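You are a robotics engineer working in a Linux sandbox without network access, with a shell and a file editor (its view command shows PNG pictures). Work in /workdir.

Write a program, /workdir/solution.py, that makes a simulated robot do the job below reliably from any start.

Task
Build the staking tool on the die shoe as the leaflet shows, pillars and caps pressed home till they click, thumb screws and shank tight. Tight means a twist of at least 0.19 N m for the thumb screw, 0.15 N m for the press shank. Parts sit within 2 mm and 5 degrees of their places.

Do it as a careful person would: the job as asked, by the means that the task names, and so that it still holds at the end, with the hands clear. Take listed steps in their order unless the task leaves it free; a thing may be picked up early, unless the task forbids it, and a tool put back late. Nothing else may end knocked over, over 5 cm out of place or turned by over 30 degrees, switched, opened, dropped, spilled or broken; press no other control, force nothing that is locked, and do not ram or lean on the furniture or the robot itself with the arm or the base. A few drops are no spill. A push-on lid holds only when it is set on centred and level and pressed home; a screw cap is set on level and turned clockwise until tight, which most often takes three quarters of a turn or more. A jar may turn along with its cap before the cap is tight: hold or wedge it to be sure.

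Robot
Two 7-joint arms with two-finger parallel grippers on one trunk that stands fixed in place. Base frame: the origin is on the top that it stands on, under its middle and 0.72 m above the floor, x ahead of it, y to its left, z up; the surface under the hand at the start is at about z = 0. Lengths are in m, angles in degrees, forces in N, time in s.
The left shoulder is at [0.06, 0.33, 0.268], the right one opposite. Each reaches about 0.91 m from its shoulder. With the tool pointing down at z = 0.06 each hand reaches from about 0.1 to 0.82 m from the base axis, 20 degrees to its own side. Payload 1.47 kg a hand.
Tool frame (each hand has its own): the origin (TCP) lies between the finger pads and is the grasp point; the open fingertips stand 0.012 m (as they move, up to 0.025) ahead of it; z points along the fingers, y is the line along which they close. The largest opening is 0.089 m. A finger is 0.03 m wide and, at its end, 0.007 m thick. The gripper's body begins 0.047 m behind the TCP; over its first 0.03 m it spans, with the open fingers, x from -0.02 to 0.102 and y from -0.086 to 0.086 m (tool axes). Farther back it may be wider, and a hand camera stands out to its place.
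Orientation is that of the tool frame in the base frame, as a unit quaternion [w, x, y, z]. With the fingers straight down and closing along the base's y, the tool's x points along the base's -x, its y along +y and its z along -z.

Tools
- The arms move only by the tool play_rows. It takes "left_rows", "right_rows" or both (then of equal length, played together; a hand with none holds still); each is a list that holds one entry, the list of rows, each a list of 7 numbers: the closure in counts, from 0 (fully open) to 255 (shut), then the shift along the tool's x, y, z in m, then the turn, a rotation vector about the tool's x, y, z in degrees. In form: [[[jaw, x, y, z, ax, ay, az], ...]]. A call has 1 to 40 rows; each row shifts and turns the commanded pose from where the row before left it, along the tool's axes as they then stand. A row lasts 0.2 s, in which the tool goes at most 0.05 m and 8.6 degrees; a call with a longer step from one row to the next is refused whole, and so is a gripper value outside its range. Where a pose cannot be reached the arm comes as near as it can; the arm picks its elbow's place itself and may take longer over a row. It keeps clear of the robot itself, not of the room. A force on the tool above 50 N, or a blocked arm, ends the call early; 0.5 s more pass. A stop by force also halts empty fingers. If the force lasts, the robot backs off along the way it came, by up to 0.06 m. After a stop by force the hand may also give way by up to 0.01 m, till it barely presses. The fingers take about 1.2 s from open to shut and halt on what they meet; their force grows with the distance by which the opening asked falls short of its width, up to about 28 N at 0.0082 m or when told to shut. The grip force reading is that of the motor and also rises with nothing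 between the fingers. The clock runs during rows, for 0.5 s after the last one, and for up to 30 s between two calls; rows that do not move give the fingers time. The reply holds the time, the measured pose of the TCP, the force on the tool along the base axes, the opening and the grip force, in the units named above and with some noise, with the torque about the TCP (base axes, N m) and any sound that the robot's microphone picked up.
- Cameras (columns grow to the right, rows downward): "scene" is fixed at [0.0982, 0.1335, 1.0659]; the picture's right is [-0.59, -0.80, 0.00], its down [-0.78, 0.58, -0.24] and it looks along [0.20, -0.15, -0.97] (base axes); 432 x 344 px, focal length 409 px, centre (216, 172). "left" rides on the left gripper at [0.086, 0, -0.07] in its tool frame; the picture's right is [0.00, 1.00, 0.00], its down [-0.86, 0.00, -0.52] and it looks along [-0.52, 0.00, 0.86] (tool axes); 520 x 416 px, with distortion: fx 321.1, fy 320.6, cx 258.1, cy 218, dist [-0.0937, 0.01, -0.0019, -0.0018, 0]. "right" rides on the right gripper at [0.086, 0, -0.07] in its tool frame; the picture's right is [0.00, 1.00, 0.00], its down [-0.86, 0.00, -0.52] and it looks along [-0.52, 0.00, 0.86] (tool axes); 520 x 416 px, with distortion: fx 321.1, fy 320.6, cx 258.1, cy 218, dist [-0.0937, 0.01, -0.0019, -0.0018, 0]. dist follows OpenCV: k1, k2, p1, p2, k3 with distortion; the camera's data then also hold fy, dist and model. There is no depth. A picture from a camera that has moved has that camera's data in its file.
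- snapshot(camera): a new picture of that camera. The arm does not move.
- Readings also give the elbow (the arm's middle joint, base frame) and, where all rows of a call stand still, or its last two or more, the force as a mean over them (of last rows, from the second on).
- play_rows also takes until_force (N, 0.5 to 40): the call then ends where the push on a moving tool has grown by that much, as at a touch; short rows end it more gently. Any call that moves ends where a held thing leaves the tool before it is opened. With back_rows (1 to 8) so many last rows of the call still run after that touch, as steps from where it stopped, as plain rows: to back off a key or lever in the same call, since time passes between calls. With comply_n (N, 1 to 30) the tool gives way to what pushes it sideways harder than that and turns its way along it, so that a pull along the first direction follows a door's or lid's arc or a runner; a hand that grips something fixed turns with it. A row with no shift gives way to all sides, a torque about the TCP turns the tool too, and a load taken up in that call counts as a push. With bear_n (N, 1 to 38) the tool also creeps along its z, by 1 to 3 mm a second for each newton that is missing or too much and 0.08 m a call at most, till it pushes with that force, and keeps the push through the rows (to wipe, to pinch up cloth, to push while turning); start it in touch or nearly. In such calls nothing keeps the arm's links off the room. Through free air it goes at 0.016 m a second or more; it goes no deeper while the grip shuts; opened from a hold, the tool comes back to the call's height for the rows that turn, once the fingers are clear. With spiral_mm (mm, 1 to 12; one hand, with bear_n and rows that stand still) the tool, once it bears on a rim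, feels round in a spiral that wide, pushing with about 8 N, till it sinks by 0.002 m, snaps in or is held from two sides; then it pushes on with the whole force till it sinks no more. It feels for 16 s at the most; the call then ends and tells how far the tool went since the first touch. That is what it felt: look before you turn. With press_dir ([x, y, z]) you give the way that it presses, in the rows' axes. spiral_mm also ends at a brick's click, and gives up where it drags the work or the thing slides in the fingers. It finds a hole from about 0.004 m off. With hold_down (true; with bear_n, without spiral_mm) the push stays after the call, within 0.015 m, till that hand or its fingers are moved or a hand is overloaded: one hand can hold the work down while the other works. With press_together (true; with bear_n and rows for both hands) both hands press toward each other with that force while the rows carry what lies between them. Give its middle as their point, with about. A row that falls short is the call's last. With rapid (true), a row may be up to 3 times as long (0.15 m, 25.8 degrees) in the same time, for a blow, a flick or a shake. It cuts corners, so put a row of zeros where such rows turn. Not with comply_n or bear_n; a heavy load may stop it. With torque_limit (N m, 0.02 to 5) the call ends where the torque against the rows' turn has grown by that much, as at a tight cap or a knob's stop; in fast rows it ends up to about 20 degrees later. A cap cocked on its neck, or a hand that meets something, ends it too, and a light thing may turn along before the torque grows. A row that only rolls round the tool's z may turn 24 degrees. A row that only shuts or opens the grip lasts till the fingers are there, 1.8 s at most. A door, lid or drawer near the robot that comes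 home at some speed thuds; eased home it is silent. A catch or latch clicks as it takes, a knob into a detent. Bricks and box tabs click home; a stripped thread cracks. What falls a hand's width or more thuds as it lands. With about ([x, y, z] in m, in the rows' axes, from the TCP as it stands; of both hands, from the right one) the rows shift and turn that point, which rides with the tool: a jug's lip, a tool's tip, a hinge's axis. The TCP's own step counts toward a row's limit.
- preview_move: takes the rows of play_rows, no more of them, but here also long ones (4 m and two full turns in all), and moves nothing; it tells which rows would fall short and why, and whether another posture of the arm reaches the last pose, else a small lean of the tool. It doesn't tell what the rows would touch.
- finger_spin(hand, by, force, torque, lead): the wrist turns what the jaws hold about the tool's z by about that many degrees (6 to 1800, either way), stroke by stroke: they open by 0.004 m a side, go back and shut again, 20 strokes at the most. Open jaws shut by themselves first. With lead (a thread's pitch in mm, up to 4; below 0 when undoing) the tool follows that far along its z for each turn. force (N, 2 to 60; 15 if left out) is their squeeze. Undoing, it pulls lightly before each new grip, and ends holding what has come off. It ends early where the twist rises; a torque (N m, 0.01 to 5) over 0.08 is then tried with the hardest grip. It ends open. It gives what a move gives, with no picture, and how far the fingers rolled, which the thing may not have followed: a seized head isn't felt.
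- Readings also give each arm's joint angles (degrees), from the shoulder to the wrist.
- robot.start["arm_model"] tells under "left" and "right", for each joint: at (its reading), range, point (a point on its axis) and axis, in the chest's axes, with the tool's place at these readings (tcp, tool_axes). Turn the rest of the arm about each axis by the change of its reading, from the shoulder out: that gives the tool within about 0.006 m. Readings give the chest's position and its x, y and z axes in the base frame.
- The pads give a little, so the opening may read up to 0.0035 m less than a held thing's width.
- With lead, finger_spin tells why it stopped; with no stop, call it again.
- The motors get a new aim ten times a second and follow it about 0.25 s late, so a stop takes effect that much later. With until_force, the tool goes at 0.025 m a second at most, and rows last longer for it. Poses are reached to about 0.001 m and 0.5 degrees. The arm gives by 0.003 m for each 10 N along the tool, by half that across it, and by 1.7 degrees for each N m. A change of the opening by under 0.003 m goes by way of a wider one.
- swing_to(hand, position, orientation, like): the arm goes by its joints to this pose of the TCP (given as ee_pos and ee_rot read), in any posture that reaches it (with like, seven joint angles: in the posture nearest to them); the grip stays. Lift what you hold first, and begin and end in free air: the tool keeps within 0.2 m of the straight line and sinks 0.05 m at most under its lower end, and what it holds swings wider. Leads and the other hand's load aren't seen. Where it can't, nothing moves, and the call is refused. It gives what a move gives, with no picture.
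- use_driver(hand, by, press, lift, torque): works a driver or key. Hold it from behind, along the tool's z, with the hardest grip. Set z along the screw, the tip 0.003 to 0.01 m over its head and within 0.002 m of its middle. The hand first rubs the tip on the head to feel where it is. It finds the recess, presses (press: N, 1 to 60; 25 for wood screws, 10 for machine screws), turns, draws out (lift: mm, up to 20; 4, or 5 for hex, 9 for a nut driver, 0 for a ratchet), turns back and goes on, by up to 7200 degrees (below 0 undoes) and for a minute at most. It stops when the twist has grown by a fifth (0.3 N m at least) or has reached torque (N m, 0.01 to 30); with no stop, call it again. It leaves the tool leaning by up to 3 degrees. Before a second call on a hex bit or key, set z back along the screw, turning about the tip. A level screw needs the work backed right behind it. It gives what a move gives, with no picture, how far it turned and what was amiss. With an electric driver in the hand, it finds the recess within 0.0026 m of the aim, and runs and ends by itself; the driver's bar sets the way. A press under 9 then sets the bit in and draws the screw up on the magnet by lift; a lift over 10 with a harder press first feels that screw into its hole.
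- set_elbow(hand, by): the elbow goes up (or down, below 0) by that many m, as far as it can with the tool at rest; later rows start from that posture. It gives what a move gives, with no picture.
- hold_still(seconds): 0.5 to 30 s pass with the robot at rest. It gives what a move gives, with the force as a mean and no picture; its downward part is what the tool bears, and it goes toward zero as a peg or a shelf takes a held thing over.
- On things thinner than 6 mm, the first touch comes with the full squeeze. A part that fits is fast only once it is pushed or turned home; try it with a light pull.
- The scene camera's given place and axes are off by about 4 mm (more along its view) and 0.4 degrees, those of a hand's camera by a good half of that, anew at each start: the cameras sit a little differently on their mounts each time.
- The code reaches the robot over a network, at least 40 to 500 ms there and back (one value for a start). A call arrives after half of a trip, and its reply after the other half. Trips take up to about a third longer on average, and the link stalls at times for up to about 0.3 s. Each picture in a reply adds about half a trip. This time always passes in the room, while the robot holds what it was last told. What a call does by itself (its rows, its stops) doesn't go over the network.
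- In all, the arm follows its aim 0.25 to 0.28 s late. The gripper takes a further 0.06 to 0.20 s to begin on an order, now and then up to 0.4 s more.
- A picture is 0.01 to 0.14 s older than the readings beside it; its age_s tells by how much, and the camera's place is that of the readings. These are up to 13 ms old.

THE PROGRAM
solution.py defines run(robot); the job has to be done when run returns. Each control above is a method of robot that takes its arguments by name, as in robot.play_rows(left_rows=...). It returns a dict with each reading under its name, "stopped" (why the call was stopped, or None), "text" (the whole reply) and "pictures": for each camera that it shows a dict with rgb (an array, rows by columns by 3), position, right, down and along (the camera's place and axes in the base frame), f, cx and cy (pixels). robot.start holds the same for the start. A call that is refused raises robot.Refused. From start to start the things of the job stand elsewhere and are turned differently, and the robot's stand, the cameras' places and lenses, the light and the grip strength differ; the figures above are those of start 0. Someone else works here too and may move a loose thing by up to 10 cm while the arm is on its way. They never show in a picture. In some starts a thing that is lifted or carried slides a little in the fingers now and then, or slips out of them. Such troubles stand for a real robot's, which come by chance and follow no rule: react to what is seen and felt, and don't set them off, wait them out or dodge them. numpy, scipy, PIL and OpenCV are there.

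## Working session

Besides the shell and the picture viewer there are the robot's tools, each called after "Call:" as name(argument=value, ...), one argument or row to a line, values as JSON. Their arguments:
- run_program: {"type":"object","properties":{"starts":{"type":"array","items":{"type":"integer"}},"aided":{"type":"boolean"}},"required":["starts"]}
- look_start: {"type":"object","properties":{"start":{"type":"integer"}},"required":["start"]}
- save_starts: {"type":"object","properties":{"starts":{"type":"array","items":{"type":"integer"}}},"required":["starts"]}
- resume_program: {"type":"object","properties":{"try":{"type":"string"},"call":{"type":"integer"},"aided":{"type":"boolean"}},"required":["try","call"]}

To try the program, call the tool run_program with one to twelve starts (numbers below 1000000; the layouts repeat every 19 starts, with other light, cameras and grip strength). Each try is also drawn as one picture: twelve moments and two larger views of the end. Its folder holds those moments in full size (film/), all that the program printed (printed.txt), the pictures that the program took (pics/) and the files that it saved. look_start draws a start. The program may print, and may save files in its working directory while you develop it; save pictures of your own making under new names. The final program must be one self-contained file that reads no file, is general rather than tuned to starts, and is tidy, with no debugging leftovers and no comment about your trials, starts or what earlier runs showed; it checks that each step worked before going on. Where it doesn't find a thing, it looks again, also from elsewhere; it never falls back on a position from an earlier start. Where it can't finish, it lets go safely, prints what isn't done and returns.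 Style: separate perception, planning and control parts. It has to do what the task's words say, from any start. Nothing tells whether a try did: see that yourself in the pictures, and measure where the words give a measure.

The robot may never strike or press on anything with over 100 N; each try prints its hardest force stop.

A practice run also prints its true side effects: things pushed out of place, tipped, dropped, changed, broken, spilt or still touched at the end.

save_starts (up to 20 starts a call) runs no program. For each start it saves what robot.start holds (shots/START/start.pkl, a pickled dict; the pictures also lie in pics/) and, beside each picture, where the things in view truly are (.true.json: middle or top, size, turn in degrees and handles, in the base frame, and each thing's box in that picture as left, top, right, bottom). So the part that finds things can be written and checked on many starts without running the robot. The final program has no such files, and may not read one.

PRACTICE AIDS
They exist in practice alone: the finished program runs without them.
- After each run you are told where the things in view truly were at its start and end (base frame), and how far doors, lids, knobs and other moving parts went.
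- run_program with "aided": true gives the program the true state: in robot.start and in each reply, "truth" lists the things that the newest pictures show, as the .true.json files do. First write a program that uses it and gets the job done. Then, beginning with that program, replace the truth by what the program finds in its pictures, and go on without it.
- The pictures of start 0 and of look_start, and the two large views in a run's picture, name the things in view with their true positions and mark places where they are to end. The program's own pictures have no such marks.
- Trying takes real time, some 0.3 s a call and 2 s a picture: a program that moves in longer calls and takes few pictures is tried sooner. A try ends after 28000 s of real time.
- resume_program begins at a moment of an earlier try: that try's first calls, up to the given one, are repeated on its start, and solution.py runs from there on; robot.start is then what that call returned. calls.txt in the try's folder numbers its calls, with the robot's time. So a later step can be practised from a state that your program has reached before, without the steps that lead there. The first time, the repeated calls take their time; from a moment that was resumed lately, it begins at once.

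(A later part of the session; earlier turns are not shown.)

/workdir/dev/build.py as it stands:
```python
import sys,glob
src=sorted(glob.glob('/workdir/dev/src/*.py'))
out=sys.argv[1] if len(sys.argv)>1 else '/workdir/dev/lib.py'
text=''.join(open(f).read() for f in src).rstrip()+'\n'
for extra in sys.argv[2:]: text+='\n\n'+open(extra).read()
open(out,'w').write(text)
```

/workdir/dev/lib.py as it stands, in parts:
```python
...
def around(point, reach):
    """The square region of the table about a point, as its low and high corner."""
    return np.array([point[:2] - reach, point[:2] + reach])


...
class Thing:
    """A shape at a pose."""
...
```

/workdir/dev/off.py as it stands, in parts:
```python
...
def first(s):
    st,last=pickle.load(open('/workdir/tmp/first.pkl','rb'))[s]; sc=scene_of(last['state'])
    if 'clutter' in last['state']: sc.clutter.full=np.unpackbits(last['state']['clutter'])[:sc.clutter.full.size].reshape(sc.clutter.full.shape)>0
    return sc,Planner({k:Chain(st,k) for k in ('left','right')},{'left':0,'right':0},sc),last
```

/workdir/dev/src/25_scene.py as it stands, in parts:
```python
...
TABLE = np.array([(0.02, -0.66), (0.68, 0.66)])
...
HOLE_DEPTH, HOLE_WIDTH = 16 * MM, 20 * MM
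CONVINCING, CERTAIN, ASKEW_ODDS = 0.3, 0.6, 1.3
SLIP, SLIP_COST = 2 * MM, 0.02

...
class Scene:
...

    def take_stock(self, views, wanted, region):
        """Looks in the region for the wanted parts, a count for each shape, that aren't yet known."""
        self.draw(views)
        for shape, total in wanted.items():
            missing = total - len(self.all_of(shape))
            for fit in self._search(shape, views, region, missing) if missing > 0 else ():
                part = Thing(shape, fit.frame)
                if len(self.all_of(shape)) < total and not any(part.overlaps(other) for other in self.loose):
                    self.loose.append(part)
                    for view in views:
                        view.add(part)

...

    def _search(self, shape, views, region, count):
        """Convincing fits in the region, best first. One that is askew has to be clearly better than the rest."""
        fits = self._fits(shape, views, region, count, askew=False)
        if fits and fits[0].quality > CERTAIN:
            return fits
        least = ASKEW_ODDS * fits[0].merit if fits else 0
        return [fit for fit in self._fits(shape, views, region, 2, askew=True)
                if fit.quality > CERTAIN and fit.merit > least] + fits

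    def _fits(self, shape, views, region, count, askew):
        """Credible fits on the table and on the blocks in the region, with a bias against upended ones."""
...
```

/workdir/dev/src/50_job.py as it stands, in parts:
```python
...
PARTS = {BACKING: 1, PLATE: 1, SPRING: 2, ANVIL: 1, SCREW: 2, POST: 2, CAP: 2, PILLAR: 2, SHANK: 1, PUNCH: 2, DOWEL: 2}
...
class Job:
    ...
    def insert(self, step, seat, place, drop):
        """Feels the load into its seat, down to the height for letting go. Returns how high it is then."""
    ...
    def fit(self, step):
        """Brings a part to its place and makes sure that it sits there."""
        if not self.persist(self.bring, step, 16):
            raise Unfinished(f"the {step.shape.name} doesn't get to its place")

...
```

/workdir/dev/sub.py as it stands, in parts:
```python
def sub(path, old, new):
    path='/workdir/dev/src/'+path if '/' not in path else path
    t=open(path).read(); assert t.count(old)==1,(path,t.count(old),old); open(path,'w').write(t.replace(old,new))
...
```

```bash
cd /workdir; cat dev/src/50_job*
```

```text
# ==================================================================================================
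# The job
# ==================================================================================================

@dataclass(frozen=True)
class Step:
    """A part's place in the tool, in millimetres along the shoe and above the table.

    foot is where its lower end comes to rest and entry where that first meets its hole or pin. deck is
    the surface around it, and leeway how far above its place it may be let go. touch is the force
    with which to feel for the entry. A threaded part is then screwed down by travel.
    """
    shape: Shape
    offset: float
    foot: float
    entry: float
    deck: float
    leeway: float = 0
    touch: float = 5
    clicks: bool = False
    lead: float = 0
    travel: float = 0


def both(shape, offset, **place):
    return [Step(shape, side * offset, **place) for side in (-1, 1)]


LOWER_STEPS = [*both(DOWEL, 23, foot=4, entry=20, deck=20, leeway=8),
               Step(ANVIL, 0, foot=20, entry=34, deck=20, leeway=3),
               *both(POST, 47, foot=4, entry=20, deck=20, leeway=8),
               *both(PILLAR, 72, foot=4, entry=20, deck=20, leeway=6, clicks=True),
               *both(SPRING, 72, foot=20, entry=96, deck=20, leeway=40),
               Step(PLATE, 0, foot=68, entry=96, deck=62),
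               *both(PUNCH, 7, foot=44, entry=80, deck=80, leeway=20, touch=2.5),
               Step(BACKING, 0, foot=80, entry=88, deck=80)]
SCREW_STEPS = both(SCREW, 33, foot=79.4, entry=96, deck=96, leeway=6, touch=3.5, lead=1, travel=4.4)
SHANK_STEP = Step(SHANK, 0, foot=96.3, entry=96.3, deck=96, lead=1.5, travel=7.3)
CAP_STEPS = both(CAP, 72, foot=87, entry=96, deck=80, leeway=2, clicks=True)

PARTS = {BACKING: 1, PLATE: 1, SPRING: 2, ANVIL: 1, SCREW: 2, POST: 2, CAP: 2, PILLAR: 2, SHANK: 1, PUNCH: 2, DOWEL: 2}
PECKS = np.vstack([np.zeros(3), ring(1.3 * MM, 0, 6), ring(2.6 * MM, 0, 10)])
TIGHTENING_TORQUE = 0.3
CLICK_FORCE, PULL = 38, 10
TOLERANCE = 1.7 * MM


class Unfinished(Exception):
    """The job cannot go on."""


class Workcell:
    """The two arms over the table, of which one works while the other is parked."""

    def __init__(self, robot):
        self.link = Link(robot)
        self.scene = Scene(self.link.keep_alive)
        self.arms = {side: Arm(self.link, side) for side in ("left", "right")}
        self.planner = Planner({side: arm.chain for side, arm in self.arms.items()},
                               {side: 5 * arm.camera.overexposed for side, arm in self.arms.items()}, self.scene)
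        self.trunk = column_solids(arm.chain.shoulder for arm in self.arms.values()) + MAST_SOLIDS
        self.arm = self.arms["left"]

    def postures(self, *sides):
        return {side: self.arms[side].posture for side in sides or self.arms}

    def park(self, arm):
        park = self.planner.parks[arm.side]
        if np.linalg.norm(origin(arm.frame) - origin(park.frame)) > 0.08:
            self._cross(arm, park, None)

    def travel(self, reach, load=None):
        """Brings an arm to the clear air over a pose, and makes it the working one."""
        self.arm = self.arms[reach.side]
        for arm in self.arms.values():
            if arm is not self.arm:
                self.park(arm)
        self._cross(self.arm, reach, load)

    def descend(self, reach):
        """Brings the empty hand to a pose from above, feeling its way. Returns the arm."""
        self.travel(reach)
        if self.arm.move(reach.frame, 5 * MM, until_force=5) and self.arm.aim[2, 3] > reach.frame[2, 3] + 2 * MM:
            self.planner.failed.append(reach)
            raise Mishap("the hand met something on its way down")
        return self.arm

    def _cross(self, arm, reach, load):
        start = Reach(0, arm.side, arm.aim, arm.posture, arm.opening)
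        route = self.planner.route(start, reach, load) or self.planner.escape(start, reach, load)
        try:
            if not route:
                raise Mishap("there is no clear way")
            if route[0].frame[2, 3] > arm.aim[2, 3] + 2 * MM:
                arm.move(route[0].frame)
            if not load and reach.opening < arm.opening:
                arm.set_opening(reach.opening)
            for stop in route[1:]:
                arm.swing(stop)
            if not load:
                arm.set_opening(reach.opening)
            if route[-1].frame[2, 3] > reach.frame[2, 3] + 2 * MM and not arm.can_move(reach.frame):
                raise Mishap("the pose is out of reach")
        except Dropped:
            raise
        except Mishap:
            self.planner.failed.append(reach)
            raise

    def snapshot(self):
        picture = self.link.call("snapshot", camera=self.arm.side)["pictures"][self.arm.side]
        return View(picture, self.arm.camera, self.trunk + [solid for arm in self.arms.values() for solid in arm.solids()])

    def look(self, point, distance, tilt, count=1, sides=()):
        """Up to count views of a point, from different directions."""
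        views = []
        for _ in range(count + 3):
            reach = self.planner.view(point, distance, tilt, self.postures(*sides), [origin(view.frame) for view in views])
            if reach is None:
                break
            try:
                self.travel(reach)
            except Mishap as mishap:
                print(f"No view from there: {mishap}")
                continue
            views.append(self.snapshot())
            if len(views) == count:
                break
        if not views:
            raise Mishap("no camera gets a view of it")
        return views

    def scan(self, xs, ys, distance, tilt=0, jitter=0):
        """Views of a grid of points on the table, each by the arm on its side if that one's camera is good."""
        views = []
        for number, y in enumerate(sorted(ys, reverse=self.arm.side == "left")):
            side = "left" if y > 0 else "right"
            sides = () if self.arms[side].camera.overexposed else [side]
            for x in xs[::(-1) ** number]:
                point = np.array([x, y, 0]) + jitter * self.scene.rng.uniform(-1, 1, 3) * [1, 1, 0]
                for leaflet in self.scene.all_of(LEAFLET):
                    low, high = leaflet.bounds()
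                    if low[1] < point[1] < high[1]:
                        point[0] = min(point[0], low[0] - 0.05)
                with contextlib.suppress(Mishap):
                    views += self.look(point, distance, tilt, sides=sides)
        return views


class Job:
    """Finds the parts and builds them into the tool, step by step."""

    def __init__(self, robot):
        self.cell = Workcell(robot)
        self.scene, self.planner = self.cell.scene, self.cell.planner
        self.fitted, self.visits = {}, Counter()
        self.load = None
        self.tasks = ([(self.fit, step) for step in LOWER_STEPS + SCREW_STEPS]
                      + [(self.fasten, step) for step in SCREW_STEPS[::-1]]
                      + [(self.fit, SHANK_STEP), (self.fasten, SHANK_STEP)]
                      + [(self.fit, step) for step in CAP_STEPS])

    def run(self):
        try:
            self.explore()
            self.clear_shoe()
            while self.tasks:
                task, step = self.tasks[0]
                task(step)
                print(f"Done: {task.__name__} the {step.shape.name}")
                self.tasks.pop(0)
        except (Unfinished, Mishap) as reason:
            print(f"Stopped: {reason}. Not done: "
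                  + ", ".join(f"{task.__name__} the {step.shape.name}" for task, step in self.tasks))
        self.withdraw()

    def persist(self, attempt, subject, tries):
        """Repeats an attempt at a step or a part, recovering from its mishaps. Returns whether it worked in the end."""
        for _ in range(tries):
            try:
                if attempt(subject):
                    return True
            except Mishap as mishap:
                self.recover(mishap, subject.shape)
        return False

    # ---------------------------------------------------------------------------------------------- finding

    def explore(self):
        """Finds the fixtures from high up, calibrates the cameras on them and takes stock of the parts."""
        for jitter in (0, 0.06, 0.1):
            self.scene.fixtures = []
            self.scene.find_fixtures(self.cell.scan([0.4], (0.68, 0.36, 0.08, -0.08, -0.42), 0.52, jitter=jitter))
            if all(map(self.scene.all_of, (SHOE, RACK, LEAFLET))):
                break
        else:
            raise Unfinished("the die shoe, the rack and the leaflet aren't all in sight")
        views = []
        for side in sorted(self.cell.arms, key=lambda side: side != self.cell.arm.side):
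            outward = 1 if side == "left" else -1
            views += self.cell.scan((0.17, 0.36, 0.55), outward * np.array([0.11, 0.33, 0.55]), 0.33)
            with contextlib.suppress(Mishap):
                views += self.cell.look(self.scene.all_of(SHOE)[0].position, 0.23, 30, count=3, sides=[side])
        self.scene.take_stock(views, {BACKING: 1, PLATE: 1}, TABLE)
        self.scene.calibrate(views)
        self.scene.take_stock(views, PARTS, TABLE)
        self.scene.update_clutter(views)

    def search(self, shape, near=None):
        """Looks for the missing parts of a shape about a point, or else all over the table."""
        if near is None:
            views = self.cell.scan((0.15, 0.35, 0.55), np.linspace(-0.55, 0.55, 6), 0.3, tilt=15, jitter=0.05)
        else:
            views = self.cell.look(near * [1, 1, 0], 0.3, 25, count=3)
        self.scene.review(views)
        self.scene.take_stock(views, {shape: PARTS[shape]}, TABLE if near is None else around(near, 0.25))
        self.scene.update_clutter(views)

    def revisit(self, part):
        """Finds a loose part anew. Returns whether it was near enough to be seen well."""
        try:
            views = self.cell.look(part.position, 0.22, 25, count=2)
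        except Mishap:
            self.scene.loose.remove(part)
            raise
        moved = self.scene.relocate(part, views)
        if moved is None:
            self.search(part.shape, part.position)
            return False
        self.scene.update_clutter(views)
        self.visits[part] += moved < 0.04
        return moved < 0.04

    def locate(self, shape):
        """A loose part of this shape, just seen from close by. One that eludes the hand is taken for a mistake."""
        shoe, surveys = self.scene.all_of(SHOE)[0], 0
        for _ in range(12):
            known = [part for part in self.scene.loose if part.shape is shape]
            if not known:
                if surveys == 3:
                    break
                if surveys:
                    self.scene.phantoms.clear()
                self.search(shape)
                surveys += 1
                continue
            part = min(known, key=lambda part: self.visits[part] + np.linalg.norm(part.position - shoe.position))
            if self.visits[part] == 4:
                self.scene.dismiss(part)
            elif self.revisit(part):
                return part
        raise Unfinished(f"no {shape.name} is to be found")

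    # ---------------------------------------------------------------------------------------------- handling

    def pick(self, part, plan):
        """Takes a part up, and notes how it sits in the hand."""
        arm = self.cell.descend(plan.pick)
        part.frame = plan.pick.frame @ inverse(plan.grip.tool)
        fit = self.scene.track(part, self.cell.snapshot(), ON_SURFACE)
        seen = fit.frame if fit.quality > CONVINCING else part.frame
        if fit.merit < -0.3 or np.linalg.norm(origin(seen) - part.position) > 3.5 * MM:
            raise Mishap("it is no longer between the fingers")
        held = inverse(plan.grip.tool)
        held[[0, 2], 3] = (inverse(arm.frame) @ seen)[[0, 2], 3]
        arm.set_opening(0)
        if not plan.grip.width - 4 * MM < arm.opening < plan.grip.width + 3 * MM:
            self.planner.failed.append(plan.pick)
            raise Mishap("the fingers didn't close on it as expected")
        self.scene.loose.remove(part)
        self.load = Thing(part.shape, held)
        pull = part.shape.weight + PULL
        if arm.move(shift(0.02 * Z) @ arm.aim, 2 * MM, until_force=pull) and not arm.ease_up(0.02, pull):
            self.load = None
            self.scene.loose.append(part)
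            self.planner.failed.append(plan.pick)
            raise Mishap("it is stuck")

    def carry(self, place, goal, height):
        """Brings the load this high over a goal frame."""
        self.cell.travel(place, self.load)
        if self.cell.arm.move(shift(height * Z) @ goal @ inverse(self.load.frame), 5 * MM, until_force=6):
            raise Mishap("it met something on its way down")

    def sight(self, goal):
        """Looks how the load sits in the hand by now. Returns the tool's frame that puts it at a goal frame."""
        arm = self.cell.arm
        if not arm.holding:
            raise Dropped("the hand is empty")
        part = Thing(self.load.shape, arm.frame @ self.load.frame)
        fit = self.scene.track(part, self.cell.snapshot(), slip_freedom(self.load, arm.frame, arm.opening))
        self.load.frame = inverse(arm.frame) @ fit.frame
        return goal @ inverse(self.load.frame)

    def let_go(self, opening):
        """Opens the fingers and draws them up clear of the part."""
        arm, top = self.cell.arm, Thing(self.load.shape, self.cell.arm.aim @ self.load.frame).bounds()[1, 2]
        arm.set_opening(opening)
        self.load = None
        arm.rise(top + 0.03 - lowest(arm.aim, hand_boxes(opening)[:1]))

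    def set_down(self, place, goal):
        """Puts the load down on the mat."""
        shape = self.load.shape
        self.carry(place, goal, 12 * MM)
        tool = self.sight(goal)
        self.cell.arm.move(shift(5 * MM * Z) @ tool)
        self.cell.arm.move(shift(-5 * MM * Z) @ tool, 1 * MM, until_force=3)
        self.let_go(place.opening)
        self.scene.loose.append(Thing(shape, goal))

    def shove(self, part):
        """Pushes a part out into the open with the shut fingers. Returns whether there was a way to."""
        found = self.planner.shove(part, self.cell.postures())
        if found is None:
            return False
        reach, stroke = found
        arm = self.cell.descend(reach)
        self.planner.failed.append(reach)
        arm.push(shift(stroke) @ reach.frame, 3 + part.shape.weight, 1 * MM)
        part.frame = shift(origin(arm.aim) - origin(reach.frame)) @ part.frame
        arm.move(shift(-6 * MM * unit(stroke)) @ arm.aim)
        return True

    def move_aside(self, part, plan):
        self.pick(part, plan)
        self.set_down(plan.place, plan.place.frame @ inverse(plan.grip.tool))

    def make_room(self, part):
        """Takes the nearest other part away from one that is hemmed in."""
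        distances = {other: np.linalg.norm(other.position - part.position) for other in self.scene.loose if other is not part}
        for other in sorted(distances, key=distances.get):
            if distances[other] < 0.12 and other in self.scene.loose and self.revisit(other):
                if plan := self.planner.restaging(other, self.cell.arm.side):
                    return self.move_aside(other, plan)
        raise Mishap("there is no way to grip it or to push it")

    def restage(self, part, direct):
        """Works a part into the open if there is no direct transfer, or only an awkward one. Returns whether it did."""
        if isinstance(part.shape, Block) and part.axis[2] < 0.5:
            direct = None
        if direct and direct.pick.cost < AWKWARD:
            return False
        plan = self.planner.restaging(part, self.cell.arm.side)
        if direct and (plan is None or plan.pick.cost > direct.pick.cost - 2):
            plan = direct
        awkward = plan is None or plan.pick.cost > AWKWARD * (3 if self.visits[part] % 2 else 1)
        if awkward and self.shove(part):
            return True
        if plan is None:
            self.make_room(part)
        elif plan is not direct:
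            self.move_aside(part, plan)
        return plan is None or plan is not direct

    def insert(self, step, seat, place, drop):
        """Feels the load into its seat, down to the height for letting go. Returns how high it is then."""
        arm, entry = self.cell.arm, (step.entry - step.foot) * MM
        for peck in PECKS:
            home = shift(peck) @ self.sight(seat)
            if angle_between(home[:3, 2], place.frame[:3, 2]) > 15:
                break
            arm.move(shift((entry + 4 * MM) * Z) @ home)
            arm.push(shift((entry - 7 * MM) * Z) @ home, step.touch, step.touch / 5 * MM)
            if arm.aim[2, 3] - home[2, 3] < max(entry - 4 * MM, 2.5 * MM):
                arm.push(shift((drop if drop > MM else -5 * MM) * Z) @ home, 6, 2 * MM)
                return arm.aim[2, 3] - home[2, 3]
            arm.rise(7 * MM)
        raise Mishap("it doesn't go in")

    def press(self, part, force, slack=0):
        """Presses on a part with the fingertips. Returns whether it is at its height, or by the slack below."""
        opening = PILLAR.size[0] + 5.5 * MM if part.shape is SPRING else 0
        reach = self.planner.above(part, 0, opening, self.cell.postures())
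        if reach is None:
            raise Mishap("it is out of reach")
        self.cell.travel(reach)
        arm, deepest = self.cell.arm, shift(-(4 * MM + slack) * Z) @ reach.frame
        if arm.move(deepest, 3 * MM, until_force=4):
            arm.move(shift(-force / 3 * MM * Z) @ deepest, 1 * MM, until_force=force)
        height = arm.frame[2, 3] - reach.frame[2, 3]
        arm.rise(0.03)
        return -TOLERANCE - slack < height < TOLERANCE

    def turn_head(self, step, degrees):
        """Turns a threaded part by its head while that makes headway. Returns whether it met the torque."""
        opening = step.shape.size[0] + 13 * MM
        reach = self.planner.above(self.fitted[step], 11 * MM, opening, self.cell.postures())
        if reach is None:
            raise Mishap("it is out of reach")
        arm, tight = self.cell.descend(reach), False
        while not tight and abs(arm.frame[2, 3] - reach.frame[2, 3]) < (step.travel + 3) * MM:
            before = arm.frame[2, 3]
            tight = arm.spin(degrees, step.lead * MM, TIGHTENING_TORQUE)
            if abs(before - arm.frame[2, 3]) < 0.7 * step.lead * MM:
                break
        arm.set_opening(opening)
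        arm.rise(0.04)
        return tight

    def recover(self, mishap, shape):
        """Gets the hand free and clear after a mishap, and finds a part that it has lost."""
        for _ in range(3):
            print(f"Trouble with the {shape.name}: {mishap}")
            arm = self.cell.arm
            try:
                if self.load and arm.holding:
                    self.put_away()
                elif self.load:
                    lost, self.load = self.load, None
                    self.search(lost.shape, origin(arm.frame))
                elif arm.holding:
                    arm.set_opening(arm.opening + 6 * MM)
                return
            except Mishap as again:
                mishap = again
        if self.load:
            self.let_go(self.cell.arm.opening + 10 * MM)

    def put_away(self):
        """Puts the load down on the open mat, as upright as the present grip allows."""
        found = self.planner.put_down(self.load, self.cell.arm.side, origin(self.cell.arm.frame))
        if found is None:
            raise Mishap("there is no room to put it down")
        self.set_down(found, found.frame @ self.load.frame)

    def withdraw(self):
        for arm in self.cell.arms.values():
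            try:
                self.cell.park(arm)
            except Mishap as mishap:
                print(f"The {arm.side} arm stays where it is: {mishap}")

    # ---------------------------------------------------------------------------------------------- the steps

    def clear_shoe(self):
        """Moves the parts that lie close beside the shoe into the open, before the tool grows in the way."""
        outline = cKDTree(self.scene.all_of(SHOE)[0].cloud())
        for part in [part for part in self.scene.loose if outline.query(part.cloud())[0].min() < 14 * MM]:
            self.persist(self.bring_out, part, 5)
        self.visits.clear()

    def bring_out(self, part):
        """One attempt at moving a part into the open. Returns whether it has left its spot."""
        if part in self.scene.loose and self.revisit(part):
            self.restage(part, None)
        return part not in self.scene.loose

    def seat(self, step, host):
        frame = self.scene.all_of(host)[0].frame @ shift(step.offset * MM * X)
        frame[2, 3] = step.foot * MM + step.shape.size[2] / 2
        return frame

    def berth(self, step):
        yaws = ALL_AROUND if isinstance(step.shape, Turned) else (0, 180)
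        return Berth(self.seat(step, BACKING if step.lead else SHOE), yaws, step.deck * MM, step.leeway * MM,
                     axial=step is SHANK_STEP)

    def fit(self, step):
        """Brings a part to its place and makes sure that it sits there."""
        if not self.persist(self.bring, step, 16):
            raise Unfinished(f"the {step.shape.name} doesn't get to its place")

    def bring(self, step):
        """One attempt at fitting a part. Returns whether it sits in its place."""
        if step not in self.fitted:
            if step.lead:
                self.measure_backing()
            part, berth = self.locate(step.shape), self.berth(step)
            plan = self.planner.transfer(part, berth, self.cell.arm.side)
            if self.restage(part, plan):
                return False
            self.pick(part, plan)
            if self.mount(step, berth, plan):
                return True
        if self.press_home(step):
            return True
        self.scene.take_out(self.fitted.pop(step))
        return False

    def mount(self, step, berth, plan):
        """Puts the load in its place. Returns whether it was felt, heard and seen to arrive there."""
        arm, sounds = self.cell.arm, self.cell.link.sounds
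        sounds.clear()
        seat = shift(-plan.drop * Z) @ plan.place.frame @ inverse(plan.grip.tool)
        self.carry(plan.place, seat, (step.entry - step.foot + 12) * MM)
        height = self.insert(step, seat, plan.place, plan.drop)
        if step is SHANK_STEP:
            arm.spin(240, step.lead * MM, TIGHTENING_TORQUE)
        part = self.fitted[step] = Thing(step.shape, berth.frame)
        self.scene.built.append(part)
        self.let_go(plan.place.opening)
        seen = self.scene.settle(part, [self.cell.snapshot()], UP_AND_DOWN, 2 * MM)
        return (max(abs(height), abs(seen.frame[2, 3] - part.position[2])) < 1.5 * MM and seen.quality > CONVINCING
                and ("snap" in sounds or not step.clicks) and step.shape is not BACKING)

    def press_home(self, step):
        """Presses on a part in its place. Returns whether it sits right."""
        if not self.press(self.fitted[step], CLICK_FORCE if step.clicks else 10, step.travel * MM):
            return False
        return step.shape is not BACKING or self.measure_backing() < TOLERANCE

    def measure_backing(self):
        """Notes where the backing plate lies. Returns how far its holes are from the threads below."""
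        backing = self.scene.all_of(BACKING)[0]
        views = self.cell.look(backing.position, 0.17, 25, count=2)
        backing.frame = self.scene.settle(backing, views, ON_SURFACE, 2 * MM).frame
        return max(np.linalg.norm(origin(self.seat(step, BACKING) - self.seat(step, SHOE))) for step in SCREW_STEPS)

    def fasten(self, step):
        """Screws a threaded part down until it is tight. One that won't go down is undone and set in anew."""
        for _ in range(3):
            if self.persist(self.tighten, step, 2):
                return
            self.persist(lambda step: not self.turn_head(step, -1800), step, 2)
            self.scene.take_out(self.fitted.pop(step))
            self.fit(step)
        raise Unfinished(f"the {step.shape.name} doesn't get tight")

    def tighten(self, step):
        """Returns whether the part ends tight and all the way down."""
        part = self.fitted[step]
        part.frame = self.seat(step, SHOE if step.shape is SCREW else BACKING)
        if not self.turn_head(step, 1800):
            return False
        part.frame = shift(-step.travel * MM * Z) @ part.frame
        return self.press(part, 5)


def run(robot):
    Job(robot).run()
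```

```bash
cd /workdir; cp -r dev/src tmp/src_ctx11_a; cat > tmp/e1.py <<'EOF'
import sys; sys.path.insert(0,'/workdir/dev')
from sub import sub, cut
S='/workdir/dev/src/25_scene.py'; J='/workdir/dev/src/50_job.py'
import inspect
print(inspect.getsource(sub))
EOF
python tmp/e1.py; cat tmp/k8.py; echo ------; cat tmp/k3.py; echo -----; cat tmp/k2.py
```

```text
def sub(path, old, new):
    path='/workdir/dev/src/'+path if '/' not in path else path
    t=open(path).read(); assert t.count(old)==1,(path,t.count(old),old); open(path,'w').write(t.replace(old,new))

import sys; sys.path.insert(0,'tmp')
from kk import *
T={208:(PUNCH,(0.374,0.001,0.015)),299:(PILLAR,(0.318,-0.168,0.021)),134:(PLATE,(0.213,0.1,0.019)),428:(SHANK,(0.328,0.096,0.023)),632:(SCREW,(0.34,0.121,0.009))}
ims=[]
for (run,e),views,sc in cases('tmp/askew2.pkl'):
    shape,c=T[e]; c=np.array(c); ims+=[crop(v,[],c,half=max(0.04,shape.radius*1.2),out=220) for v in views]
    for rep in range(3):
        sc.draw(views); reg=around(c,0.2)
        f=lambda fs:['m%.2f q%.2f e%.0f t%.0f'%(f.merit,f.quality,np.linalg.norm(origin(f.frame)-c)*1000,angle_between(f.frame[:3,2],Z)) for f in fs[:3]]
        print(e,shape.name,f(sc._fits(shape,views,reg,1,False)),'|',f(sc._fits(shape,views,reg,2,True)))
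save('tmp/x.png',grid(ims,6))
------
# phantoms of the askew stage, and flat qualities, on exploration views
import sys; sys.path.insert(0,'dev')
from off import *
for run in sys.argv[1:]:
    log=load('runs/'+run); snaps=[i for i,e in enumerate(log) if e[0]=='snapshot']
    first=next(i for i in snaps if sum(k=='loose' for _,_,k in log[i][2]['state']['things'])>5)
    cams=cams_at(log,first); views,_=views_of(log,cams,[i for i in snaps if i<first][5:])
    sc=scene_of(log[first][2]['state']); del log
    print(run,len(sc.loose))
    sc.draw(views)
    for shape in PARTS:
        t0=time.time()
        flat=sc._fits(shape,views,TABLE,1,False); t1=time.time(); ask=sc._fits(shape,views,TABLE,2,True)
        f=lambda fs:['m%.2f q%.2f %s t%.0f'%(f.merit,f.quality,(origin(f.frame)*1000).round(),angle_between(f.frame[:3,2],Z)) for f in fs[:2]]
        if flat or ask: print('  ',shape.name,'%.0f+%.0fs'%(t1-t0,time.time()-t1),f(flat),'|',f(ask))
-----
import sys; sys.path.insert(0,'tmp')
from kk import *
names={128:PLATE,132:PLATE,173:BACKING,353:ANVIL,357:ANVIL,139:PLATE,315:BACKING,319:BACKING,425:ANVIL}
for (run,e),views,sc in cases():
    shape=names[e]; t=[t for v in views for t in v.truth if t['name']==shape.name][0]
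    res=[]; t0=time.time()
    for rep in range(6):
        sc.loose=[p for p in sc.loose if p.shape is not shape]; sc.draw(views)
        fits=sc._search(shape,views,around(np.array(t['centre']),0.2),1)
        res+=['q%.2f e%.0f t%.0f'%(f.quality,np.linalg.norm(origin(f.frame)-t['centre'])*1000,angle_between(f.frame[:3,2],Z)) for f in fits[:1]] or ['-']
    print(e,shape.name,t['tilt'],'%.1fs'%((time.time()-t0)/6),res)
```

```bash
cd /workdir; export OMP_NUM_THREADS=1 OPENBLAS_NUM_THREADS=1; cat > tmp/e1.py <<'EOF'
import sys; sys.path.insert(0,'/workdir/dev')
from sub import sub, cut
S='25_scene.py'; J='50_job.py'
sub(S,'''CONVINCING, CERTAIN, ASKEW_ODDS = 0.3, 0.6, 1.3
''','''CONVINCING, CERTAIN = 0.3, 0.6
ASKEW_QUALITY, ASKEW_MERIT, ASKEW_ODDS = 0.48, 0.8, 1.3
''')
sub(S,'''    def take_stock(self, views, wanted, region):
        """Looks in the region for the wanted parts, a count for each shape, that aren't yet known."""
''','''    def take_stock(self, views, wanted, region, askew=False):
        """Looks in the region for the wanted parts, a count for each shape, that aren't yet known."""
''')
sub(S,'''self._search(shape, views, region, missing) if missing > 0 else ():''','''self._search(shape, views, region, missing, self.loose, askew) if missing > 0 else ():''')
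sub(S,'''    def _search(self, shape, views, region, count):
        """Convincing fits in the region, best first. One that is askew has to be clearly better than the rest."""
        fits = self._fits(shape, views, region, count, askew=False)
        if fits and fits[0].quality > CERTAIN:
            return fits
        least = ASKEW_ODDS * fits[0].merit if fits else 0
        return [fit for fit in self._fits(shape, views, region, 2, askew=True)
                if fit.quality > CERTAIN and fit.merit > least] + fits
''','''    def _search(self, shape, views, region, count, known=(), askew=True):
        """Convincing new fits in the region, best first. One that is askew has to be clearly better than the rest."""
        fits = [fit for fit in self._fits(shape, views, region, count, askew=False)
                if not any(map(Thing(shape, fit.frame).overlaps, known))]
        if not askew or (fits and fits[0].quality > CERTAIN):
            return fits
        least = max(ASKEW_MERIT, ASKEW_ODDS * fits[0].merit if fits else 0)
        return [fit for fit in self._fits(shape, views, region, 2, askew=True)
                if fit.quality > ASKEW_QUALITY and fit.merit > least] + fits
''')
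sub(J,'''        self.scene.take_stock(views, {shape: PARTS[shape]}, TABLE if near is None else around(near, 0.25))
''','''        self.scene.take_stock(views, {shape: PARTS[shape]}, TABLE if near is None else around(near, 0.25), askew=True)
''')
EOF
python tmp/e1.py && python dev/build.py && (time python tmp/k2.py) 2>&1 | tail -15; (time python tmp/k8.py) 2>&1 | tail -22
```

```text
128 punch plate 8 3.7s ['q0.98 e1 t8', 'q0.98 e1 t8', 'q0.98 e1 t8', 'q0.98 e1 t8', 'q0.98 e1 t8', 'q0.98 e1 t8']
132 punch plate 8 2.7s ['q0.98 e1 t8', 'q0.98 e1 t8', 'q0.98 e1 t8', 'q0.99 e1 t8', 'q0.98 e1 t8', 'q0.98 e1 t8']
173 backing plate 42 3.8s ['q1.03 e0 t41', 'q1.04 e0 t41', 'q1.03 e0 t41', 'q1.02 e0 t41', 'q1.03 e0 t41', 'q1.01 e0 t41']
353 anvil block 20 3.7s ['q0.91 e1 t20', 'q0.91 e1 t20', 'q0.91 e1 t20', 'q0.92 e1 t20', 'q0.91 e1 t20', 'q0.92 e1 t20']
357 anvil block 20 2.5s ['q0.94 e1 t20', 'q0.94 e1 t20', 'q0.94 e1 t20', 'q0.94 e1 t20', 'q0.94 e1 t20', 'q0.94 e1 t20']
139 punch plate 42 2.4s ['-', 'q0.90 e0 t41', 'q0.90 e0 t41', 'q0.90 e0 t41', '-', 'q0.90 e0 t41']
315 backing plate 14 3.0s ['q1.07 e0 t14', 'q1.07 e0 t14', 'q1.07 e0 t14', 'q1.07 e0 t14', 'q1.07 e0 t14', 'q1.07 e0 t14']
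319 backing plate 14 2.5s ['q1.08 e1 t14', 'q1.08 e1 t14', 'q1.08 e1 t14', 'q1.08 e1 t14', 'q1.08 e1 t14', 'q1.08 e1 t14']
425 anvil block 13 3.9s ['-', 'q0.59 e1 t13', 'q0.59 e1 t13', '-', '-', '-']

real	2m50.683s
user	2m49.441s
sys	0m0.135s
208 staking punch [] | ['m1.09 q0.58 e1 t52']
208 staking punch [] | []
208 staking punch [] | ['m1.10 q0.58 e1 t53']
299 guide pillar [] | ['m1.04 q0.54 e1 t72', 'm1.03 q0.54 e1 t108']
299 guide pillar [] | ['m1.07 q0.55 e1 t108', 'm0.95 q0.51 e4 t75']
299 guide pillar [] | ['m1.05 q0.55 e1 t72', 'm1.03 q0.54 e1 t108']
134 punch plate [] | ['m3.73 q0.99 e0 t41', 'm3.73 q0.99 e0 t139']
134 punch plate [] | ['m3.73 q0.99 e0 t41', 'm3.73 q0.99 e0 t139']
134 punch plate [] | ['m1.39 q0.44 e2 t28', 'm1.39 q0.44 e2 t152']
428 press shank [] | ['m1.08 q0.51 e1 t118', 'm0.48 q0.32 e6 t61']
428 press shank [] | ['m1.04 q0.50 e1 t118', 'm0.48 q0.32 e6 t61']
428 press shank [] | ['m1.10 q0.52 e1 t118', 'm0.46 q0.32 e6 t61']
632 thumb screw [] | []
632 thumb screw [] | []
632 thumb screw [] | []

real	0m37.757s
user	0m37.547s
sys	0m0.120s
```

```bash
cd /workdir; cat dev/hook.py; python dev/build.py solution.py dev/hook.py; tail -5 solution.py; awk 'length>120{print FILENAME": "FNR": "length}' dev/src/*
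```

```text
# ---- development tracing -------------------------------------------------------------------------
import sys, pickle, time, traceback, os, resource
np.set_printoptions(precision=1, suppress=True, linewidth=200)
_J = {}


class Rec:
    def __init__(s, robot):
        s._r = robot; s.start = robot.start; s.Refused = robot.Refused; s.n = 0; s.t = 0; s.truth = []
        s._f = open('log.pkl', 'wb'); s._dump('start', {}, robot.start)

    def _dump(s, n, k, rep):
        pickle.dump((n, k, rep), s._f); s._f.flush()

    def __getattr__(s, n):
        f = getattr(s._r, n)

        def g(**k):
            try: rep = f(**k)
            except s.Refused as e: say('      REFUSED', n, e, np.array(k.get('position', 0)) * 1000, np.array(k.get('like', 0)), 'from', np.degrees(_J['job'].cell.arms[k.get('hand', 'left')].posture)); raise
            s.n += 1; s.t = rep.get('time_s', s.t); out = dict(rep)
            if n == 'snapshot':
                s.truth = rep.get('truth', []); j = _J['job']; sc = j.scene
                out['state'] = dict(things=[(t.shape.name, t.frame.copy(), kind) for kind in ('fixtures', 'built', 'loose') for t in getattr(sc, kind)],
                                    cams={a.side: (a.camera.mount.copy(), a.camera.bias.copy()) for a in j.cell.arms.values()},
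                                    clutter=np.packbits(sc.clutter.full), load=j.load and (j.load.shape.name, j.load.frame.copy()))
            if rep.get('heard'): say('      heard', rep['heard'])
            if any('out of reach' in key for key in rep): say('      OUT OF REACH', n)
            if n == 'finger_spin': say('      spin', k['by'], rep['stopped'], rep.get('fingers rolled'), 'z %.1f' % (rep[k['hand'] + '_ee_pos'][2] * 1000), 'w', rep[k['hand'] + '_opening'])
            s._dump(n, k, out); return rep
        return g


def say(*a):
    r = _J['rec']; print('[%d %.0fs c%.0f]' % (r.n, r.t, time.process_time()), *a)


def _vs(shape, frame):
    ts = [t for t in _J['rec'].truth if t['name'] == shape.name]
    if not ts: return ''
    t = min(ts, key=lambda t: np.linalg.norm(np.array(t['centre']) - origin(frame)))
    return 'est-true %s tilt %.0f/%s' % ((origin(frame) - t['centre']) * 1000, angle_between(frame[:3, 2], Z), t['tilt'])


def _wrap(cls, name, show):
    f = getattr(cls, name)

    def g(*a, **k):
        r = f(*a, **k)
        try: text = show(r, *a, **k)
        except Exception as e: text = 'show failed %r' % e
        if text: say('   ', name, text)
        return r
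    setattr(cls, name, g)


def _reach(r): return '%s c%.1f lean%.0f op%.0f q%s' % (r.side[0], r.cost, angle_between(r.frame[:3, 2], -Z), r.opening * 1000, np.degrees(r.posture).round().astype(int))
def _th(t): return '%s%s t%.0f' % (t.shape.name.split()[-1], (t.position[:3] * 1000).round().astype(int), angle_between(t.axis, Z))
_wrap(Scene, 'find_fixtures', lambda r, s, v: ' '.join(_th(t) + ' y%.1f' % np.degrees(np.arctan2(t.frame[1, 0], t.frame[0, 0])) for t in s.fixtures))
_wrap(Scene, 'calibrate', lambda r, s, v: ' '.join(_th(t) for t in s.fixtures) + str([np.r_[twist_between(np.eye(4), a.camera.mount), a.camera.bias] * np.repeat([1000, 57.3, 1000], 3) for a in _J['job'].cell.arms.values()]))
_wrap(Scene, 'take_stock', lambda r, s, v, w, reg: '%d views: ' % len(v) + ' '.join(_th(t) for t in s.loose if t.shape in w))
_wrap(Scene, 'relocate', lambda r, s, p, v: '%s moved %s %s' % (_th(p), r and round(r * 1000, 1), _vs(p.shape, p.frame)))
_wrap(Scene, 'settle', lambda r, s, t, v, f, reach: '%s m%.2f q%.2f d%s r%.1f %s' % (t.shape.name.split()[-1], r.merit, r.quality, (origin(r.frame) - t.position) * 1000, angle_between(r.frame[:3, 2], t.axis), _vs(t.shape, r.frame)))
_wrap(Scene, 'track', lambda r, s, t, v, f: '%s q%.2f d%s r%.1f %s' % (t.shape.name.split()[-1], r.quality, (origin(r.frame) - t.position) * 1000, angle_between(r.frame[:3, 2], t.axis), _vs(t.shape, r.frame)))
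_wrap(Planner, 'transfer', lambda r, s, p, b, a, *x: r and 'cost %.1f grip c%.1f tip%s drop%.1f | %s | %s' % (r.cost, r.grip.cost, transform(r.grip.tool, tip_reach(r.grip.width) * Z[None])[0][[0, 2]] * 1000, r.drop * 1000, _reach(r.pick), _reach(r.place)) or 'NONE')
_wrap(Planner, 'shove', lambda r, s, p, po: r and '%s stroke %s' % (_reach(r[0]), r[1] * 1000) or 'NONE')
_wrap(Job, 'pick', lambda r, s, p, plan: 'opening %.1f of %.1f' % (s.cell.arm.opening * 1000, plan.grip.width * 1000))
_wrap(Arm, 'push', lambda r, s, goal, *a: 'touched %s short by %.1f F%s' % (r, (s.aim[2, 3] - goal[2, 3]) * 1000, np.array(s._reading('force'))))
_wrap(Job, 'insert', lambda r, *a: 'height %.1f' % (r * 1000))
_wrap(Job, 'press', lambda r, s, p, f, *a: 'force %s ok %s height %.1f' % (f, r, (s.cell.arm.frame[2, 3] - 0.03 - tip_reach(s.cell.arm.opening) - p.bounds()[1, 2]) * 1000))
_wrap(Job, 'measure_backing', lambda r, s: 'off %.1f' % (r * 1000))


def _resume(robot):
    """RESUME = (run, call, tasks done): the job as it stood at that call of that run"""
    run, call, done = RESUME
    log = []
    with open('/workdir/runs/%s/log.pkl' % run, 'rb') as f:
        while len(log) <= call: log.append(pickle.load(f))
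    start = dict(log[0][2]); start.update({k: v for k, v in robot.start.items() if k != 'pictures'})
    start['arm_model'], start['chest position'] = log[0][2]['arm_model'], log[0][2]['chest position']
    rec = _J['rec'] = Rec(type('R', (), {'start': start, 'Refused': robot.Refused, '__getattr__': lambda s, n: getattr(robot, n)})())
    job = _J['job'] = Job(rec)
    for n, k, r in log:
        if n == 'snapshot': job.cell.arms[k['camera']].camera.balance(r['pictures'][k['camera']]['rgb']); state = r['state']; job.cell.arm = job.cell.arms[k['camera']]
    shapes = {s.name: s for s in list(PARTS) + [SHOE, RACK, LEAFLET]}
    for n, f, kind in state['things']: getattr(job.scene, kind).append(Thing(shapes[n], f.copy()))
    for side, arm in job.cell.arms.items():
        arm.camera.mount, arm.camera.bias = state['cams'][side]
        arm._jaw = 255 if start[side + '_finger_force'] > 15 else int(255 * (1 - arm.opening / FULL_OPENING))
    full = job.scene.clutter.full
    if 'clutter' in state: full[:] = np.unpackbits(state['clutter'])[:full.size].reshape(full.shape) > 0
    if state.get('load'): job.load = Thing(shapes[state['load'][0]], state['load'][1])
    for (task, step), thing in zip([t for t in job.tasks if t[0].__name__ == 'fit'], job.scene.built): job.fitted[step] = thing
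    del job.tasks[:done]
    job.explore = lambda: None
    return job


def run(robot):
    real = sys.stdout
    sys.stdout = open('out.txt', 'w', buffering=1)
    if 'RESUME' in globals(): job = _resume(robot)
    else: _J['rec'] = Rec(robot); job = _J['job'] = Job(_J['rec'])
    try:
        globals().get('experiment', lambda job: job.run())(job)
    except Exception:
        traceback.print_exc(file=sys.stdout); traceback.print_exc(limit=-2, file=real)
    say('end; rss MB', resource.getrusage(resource.RUSAGE_SELF).ru_maxrss // 1024)
    sys.stdout = real
    print('left', len(job.tasks), 'troubles', open('out.txt').read().count('Trouble'))
    except Exception:
        traceback.print_exc(file=sys.stdout); traceback.print_exc(limit=-2, file=real)
    say('end; rss MB', resource.getrusage(resource.RUSAGE_SELF).ru_maxrss // 1024)
    sys.stdout = real
    print('left', len(job.tasks), 'troubles', open('out.txt').read().count('Trouble'))
dev/src/10_shapes.py: 62: 123
dev/src/10_shapes.py: 180: 136
dev/src/15_body.py: 49: 122
dev/src/20_vision.py: 398: 123
dev/src/25_scene.py: 192: 123
dev/src/30_plan.py: 66: 141
dev/src/30_plan.py: 180: 124
dev/src/30_plan.py: 212: 135
dev/src/30_plan.py: 217: 133
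dev/src/30_plan.py: 228: 123
dev/src/30_plan.py: 254: 132
dev/src/30_plan.py: 310: 122
dev/src/30_plan.py: 323: 125
dev/src/30_plan.py: 362: 135
dev/src/30_plan.py: 367: 128
dev/src/30_plan.py: 382: 127
dev/src/30_plan.py: 409: 123
dev/src/50_job.py: 115: 123
dev/src/50_job.py: 121: 123
dev/src/50_job.py: 334: 126
```

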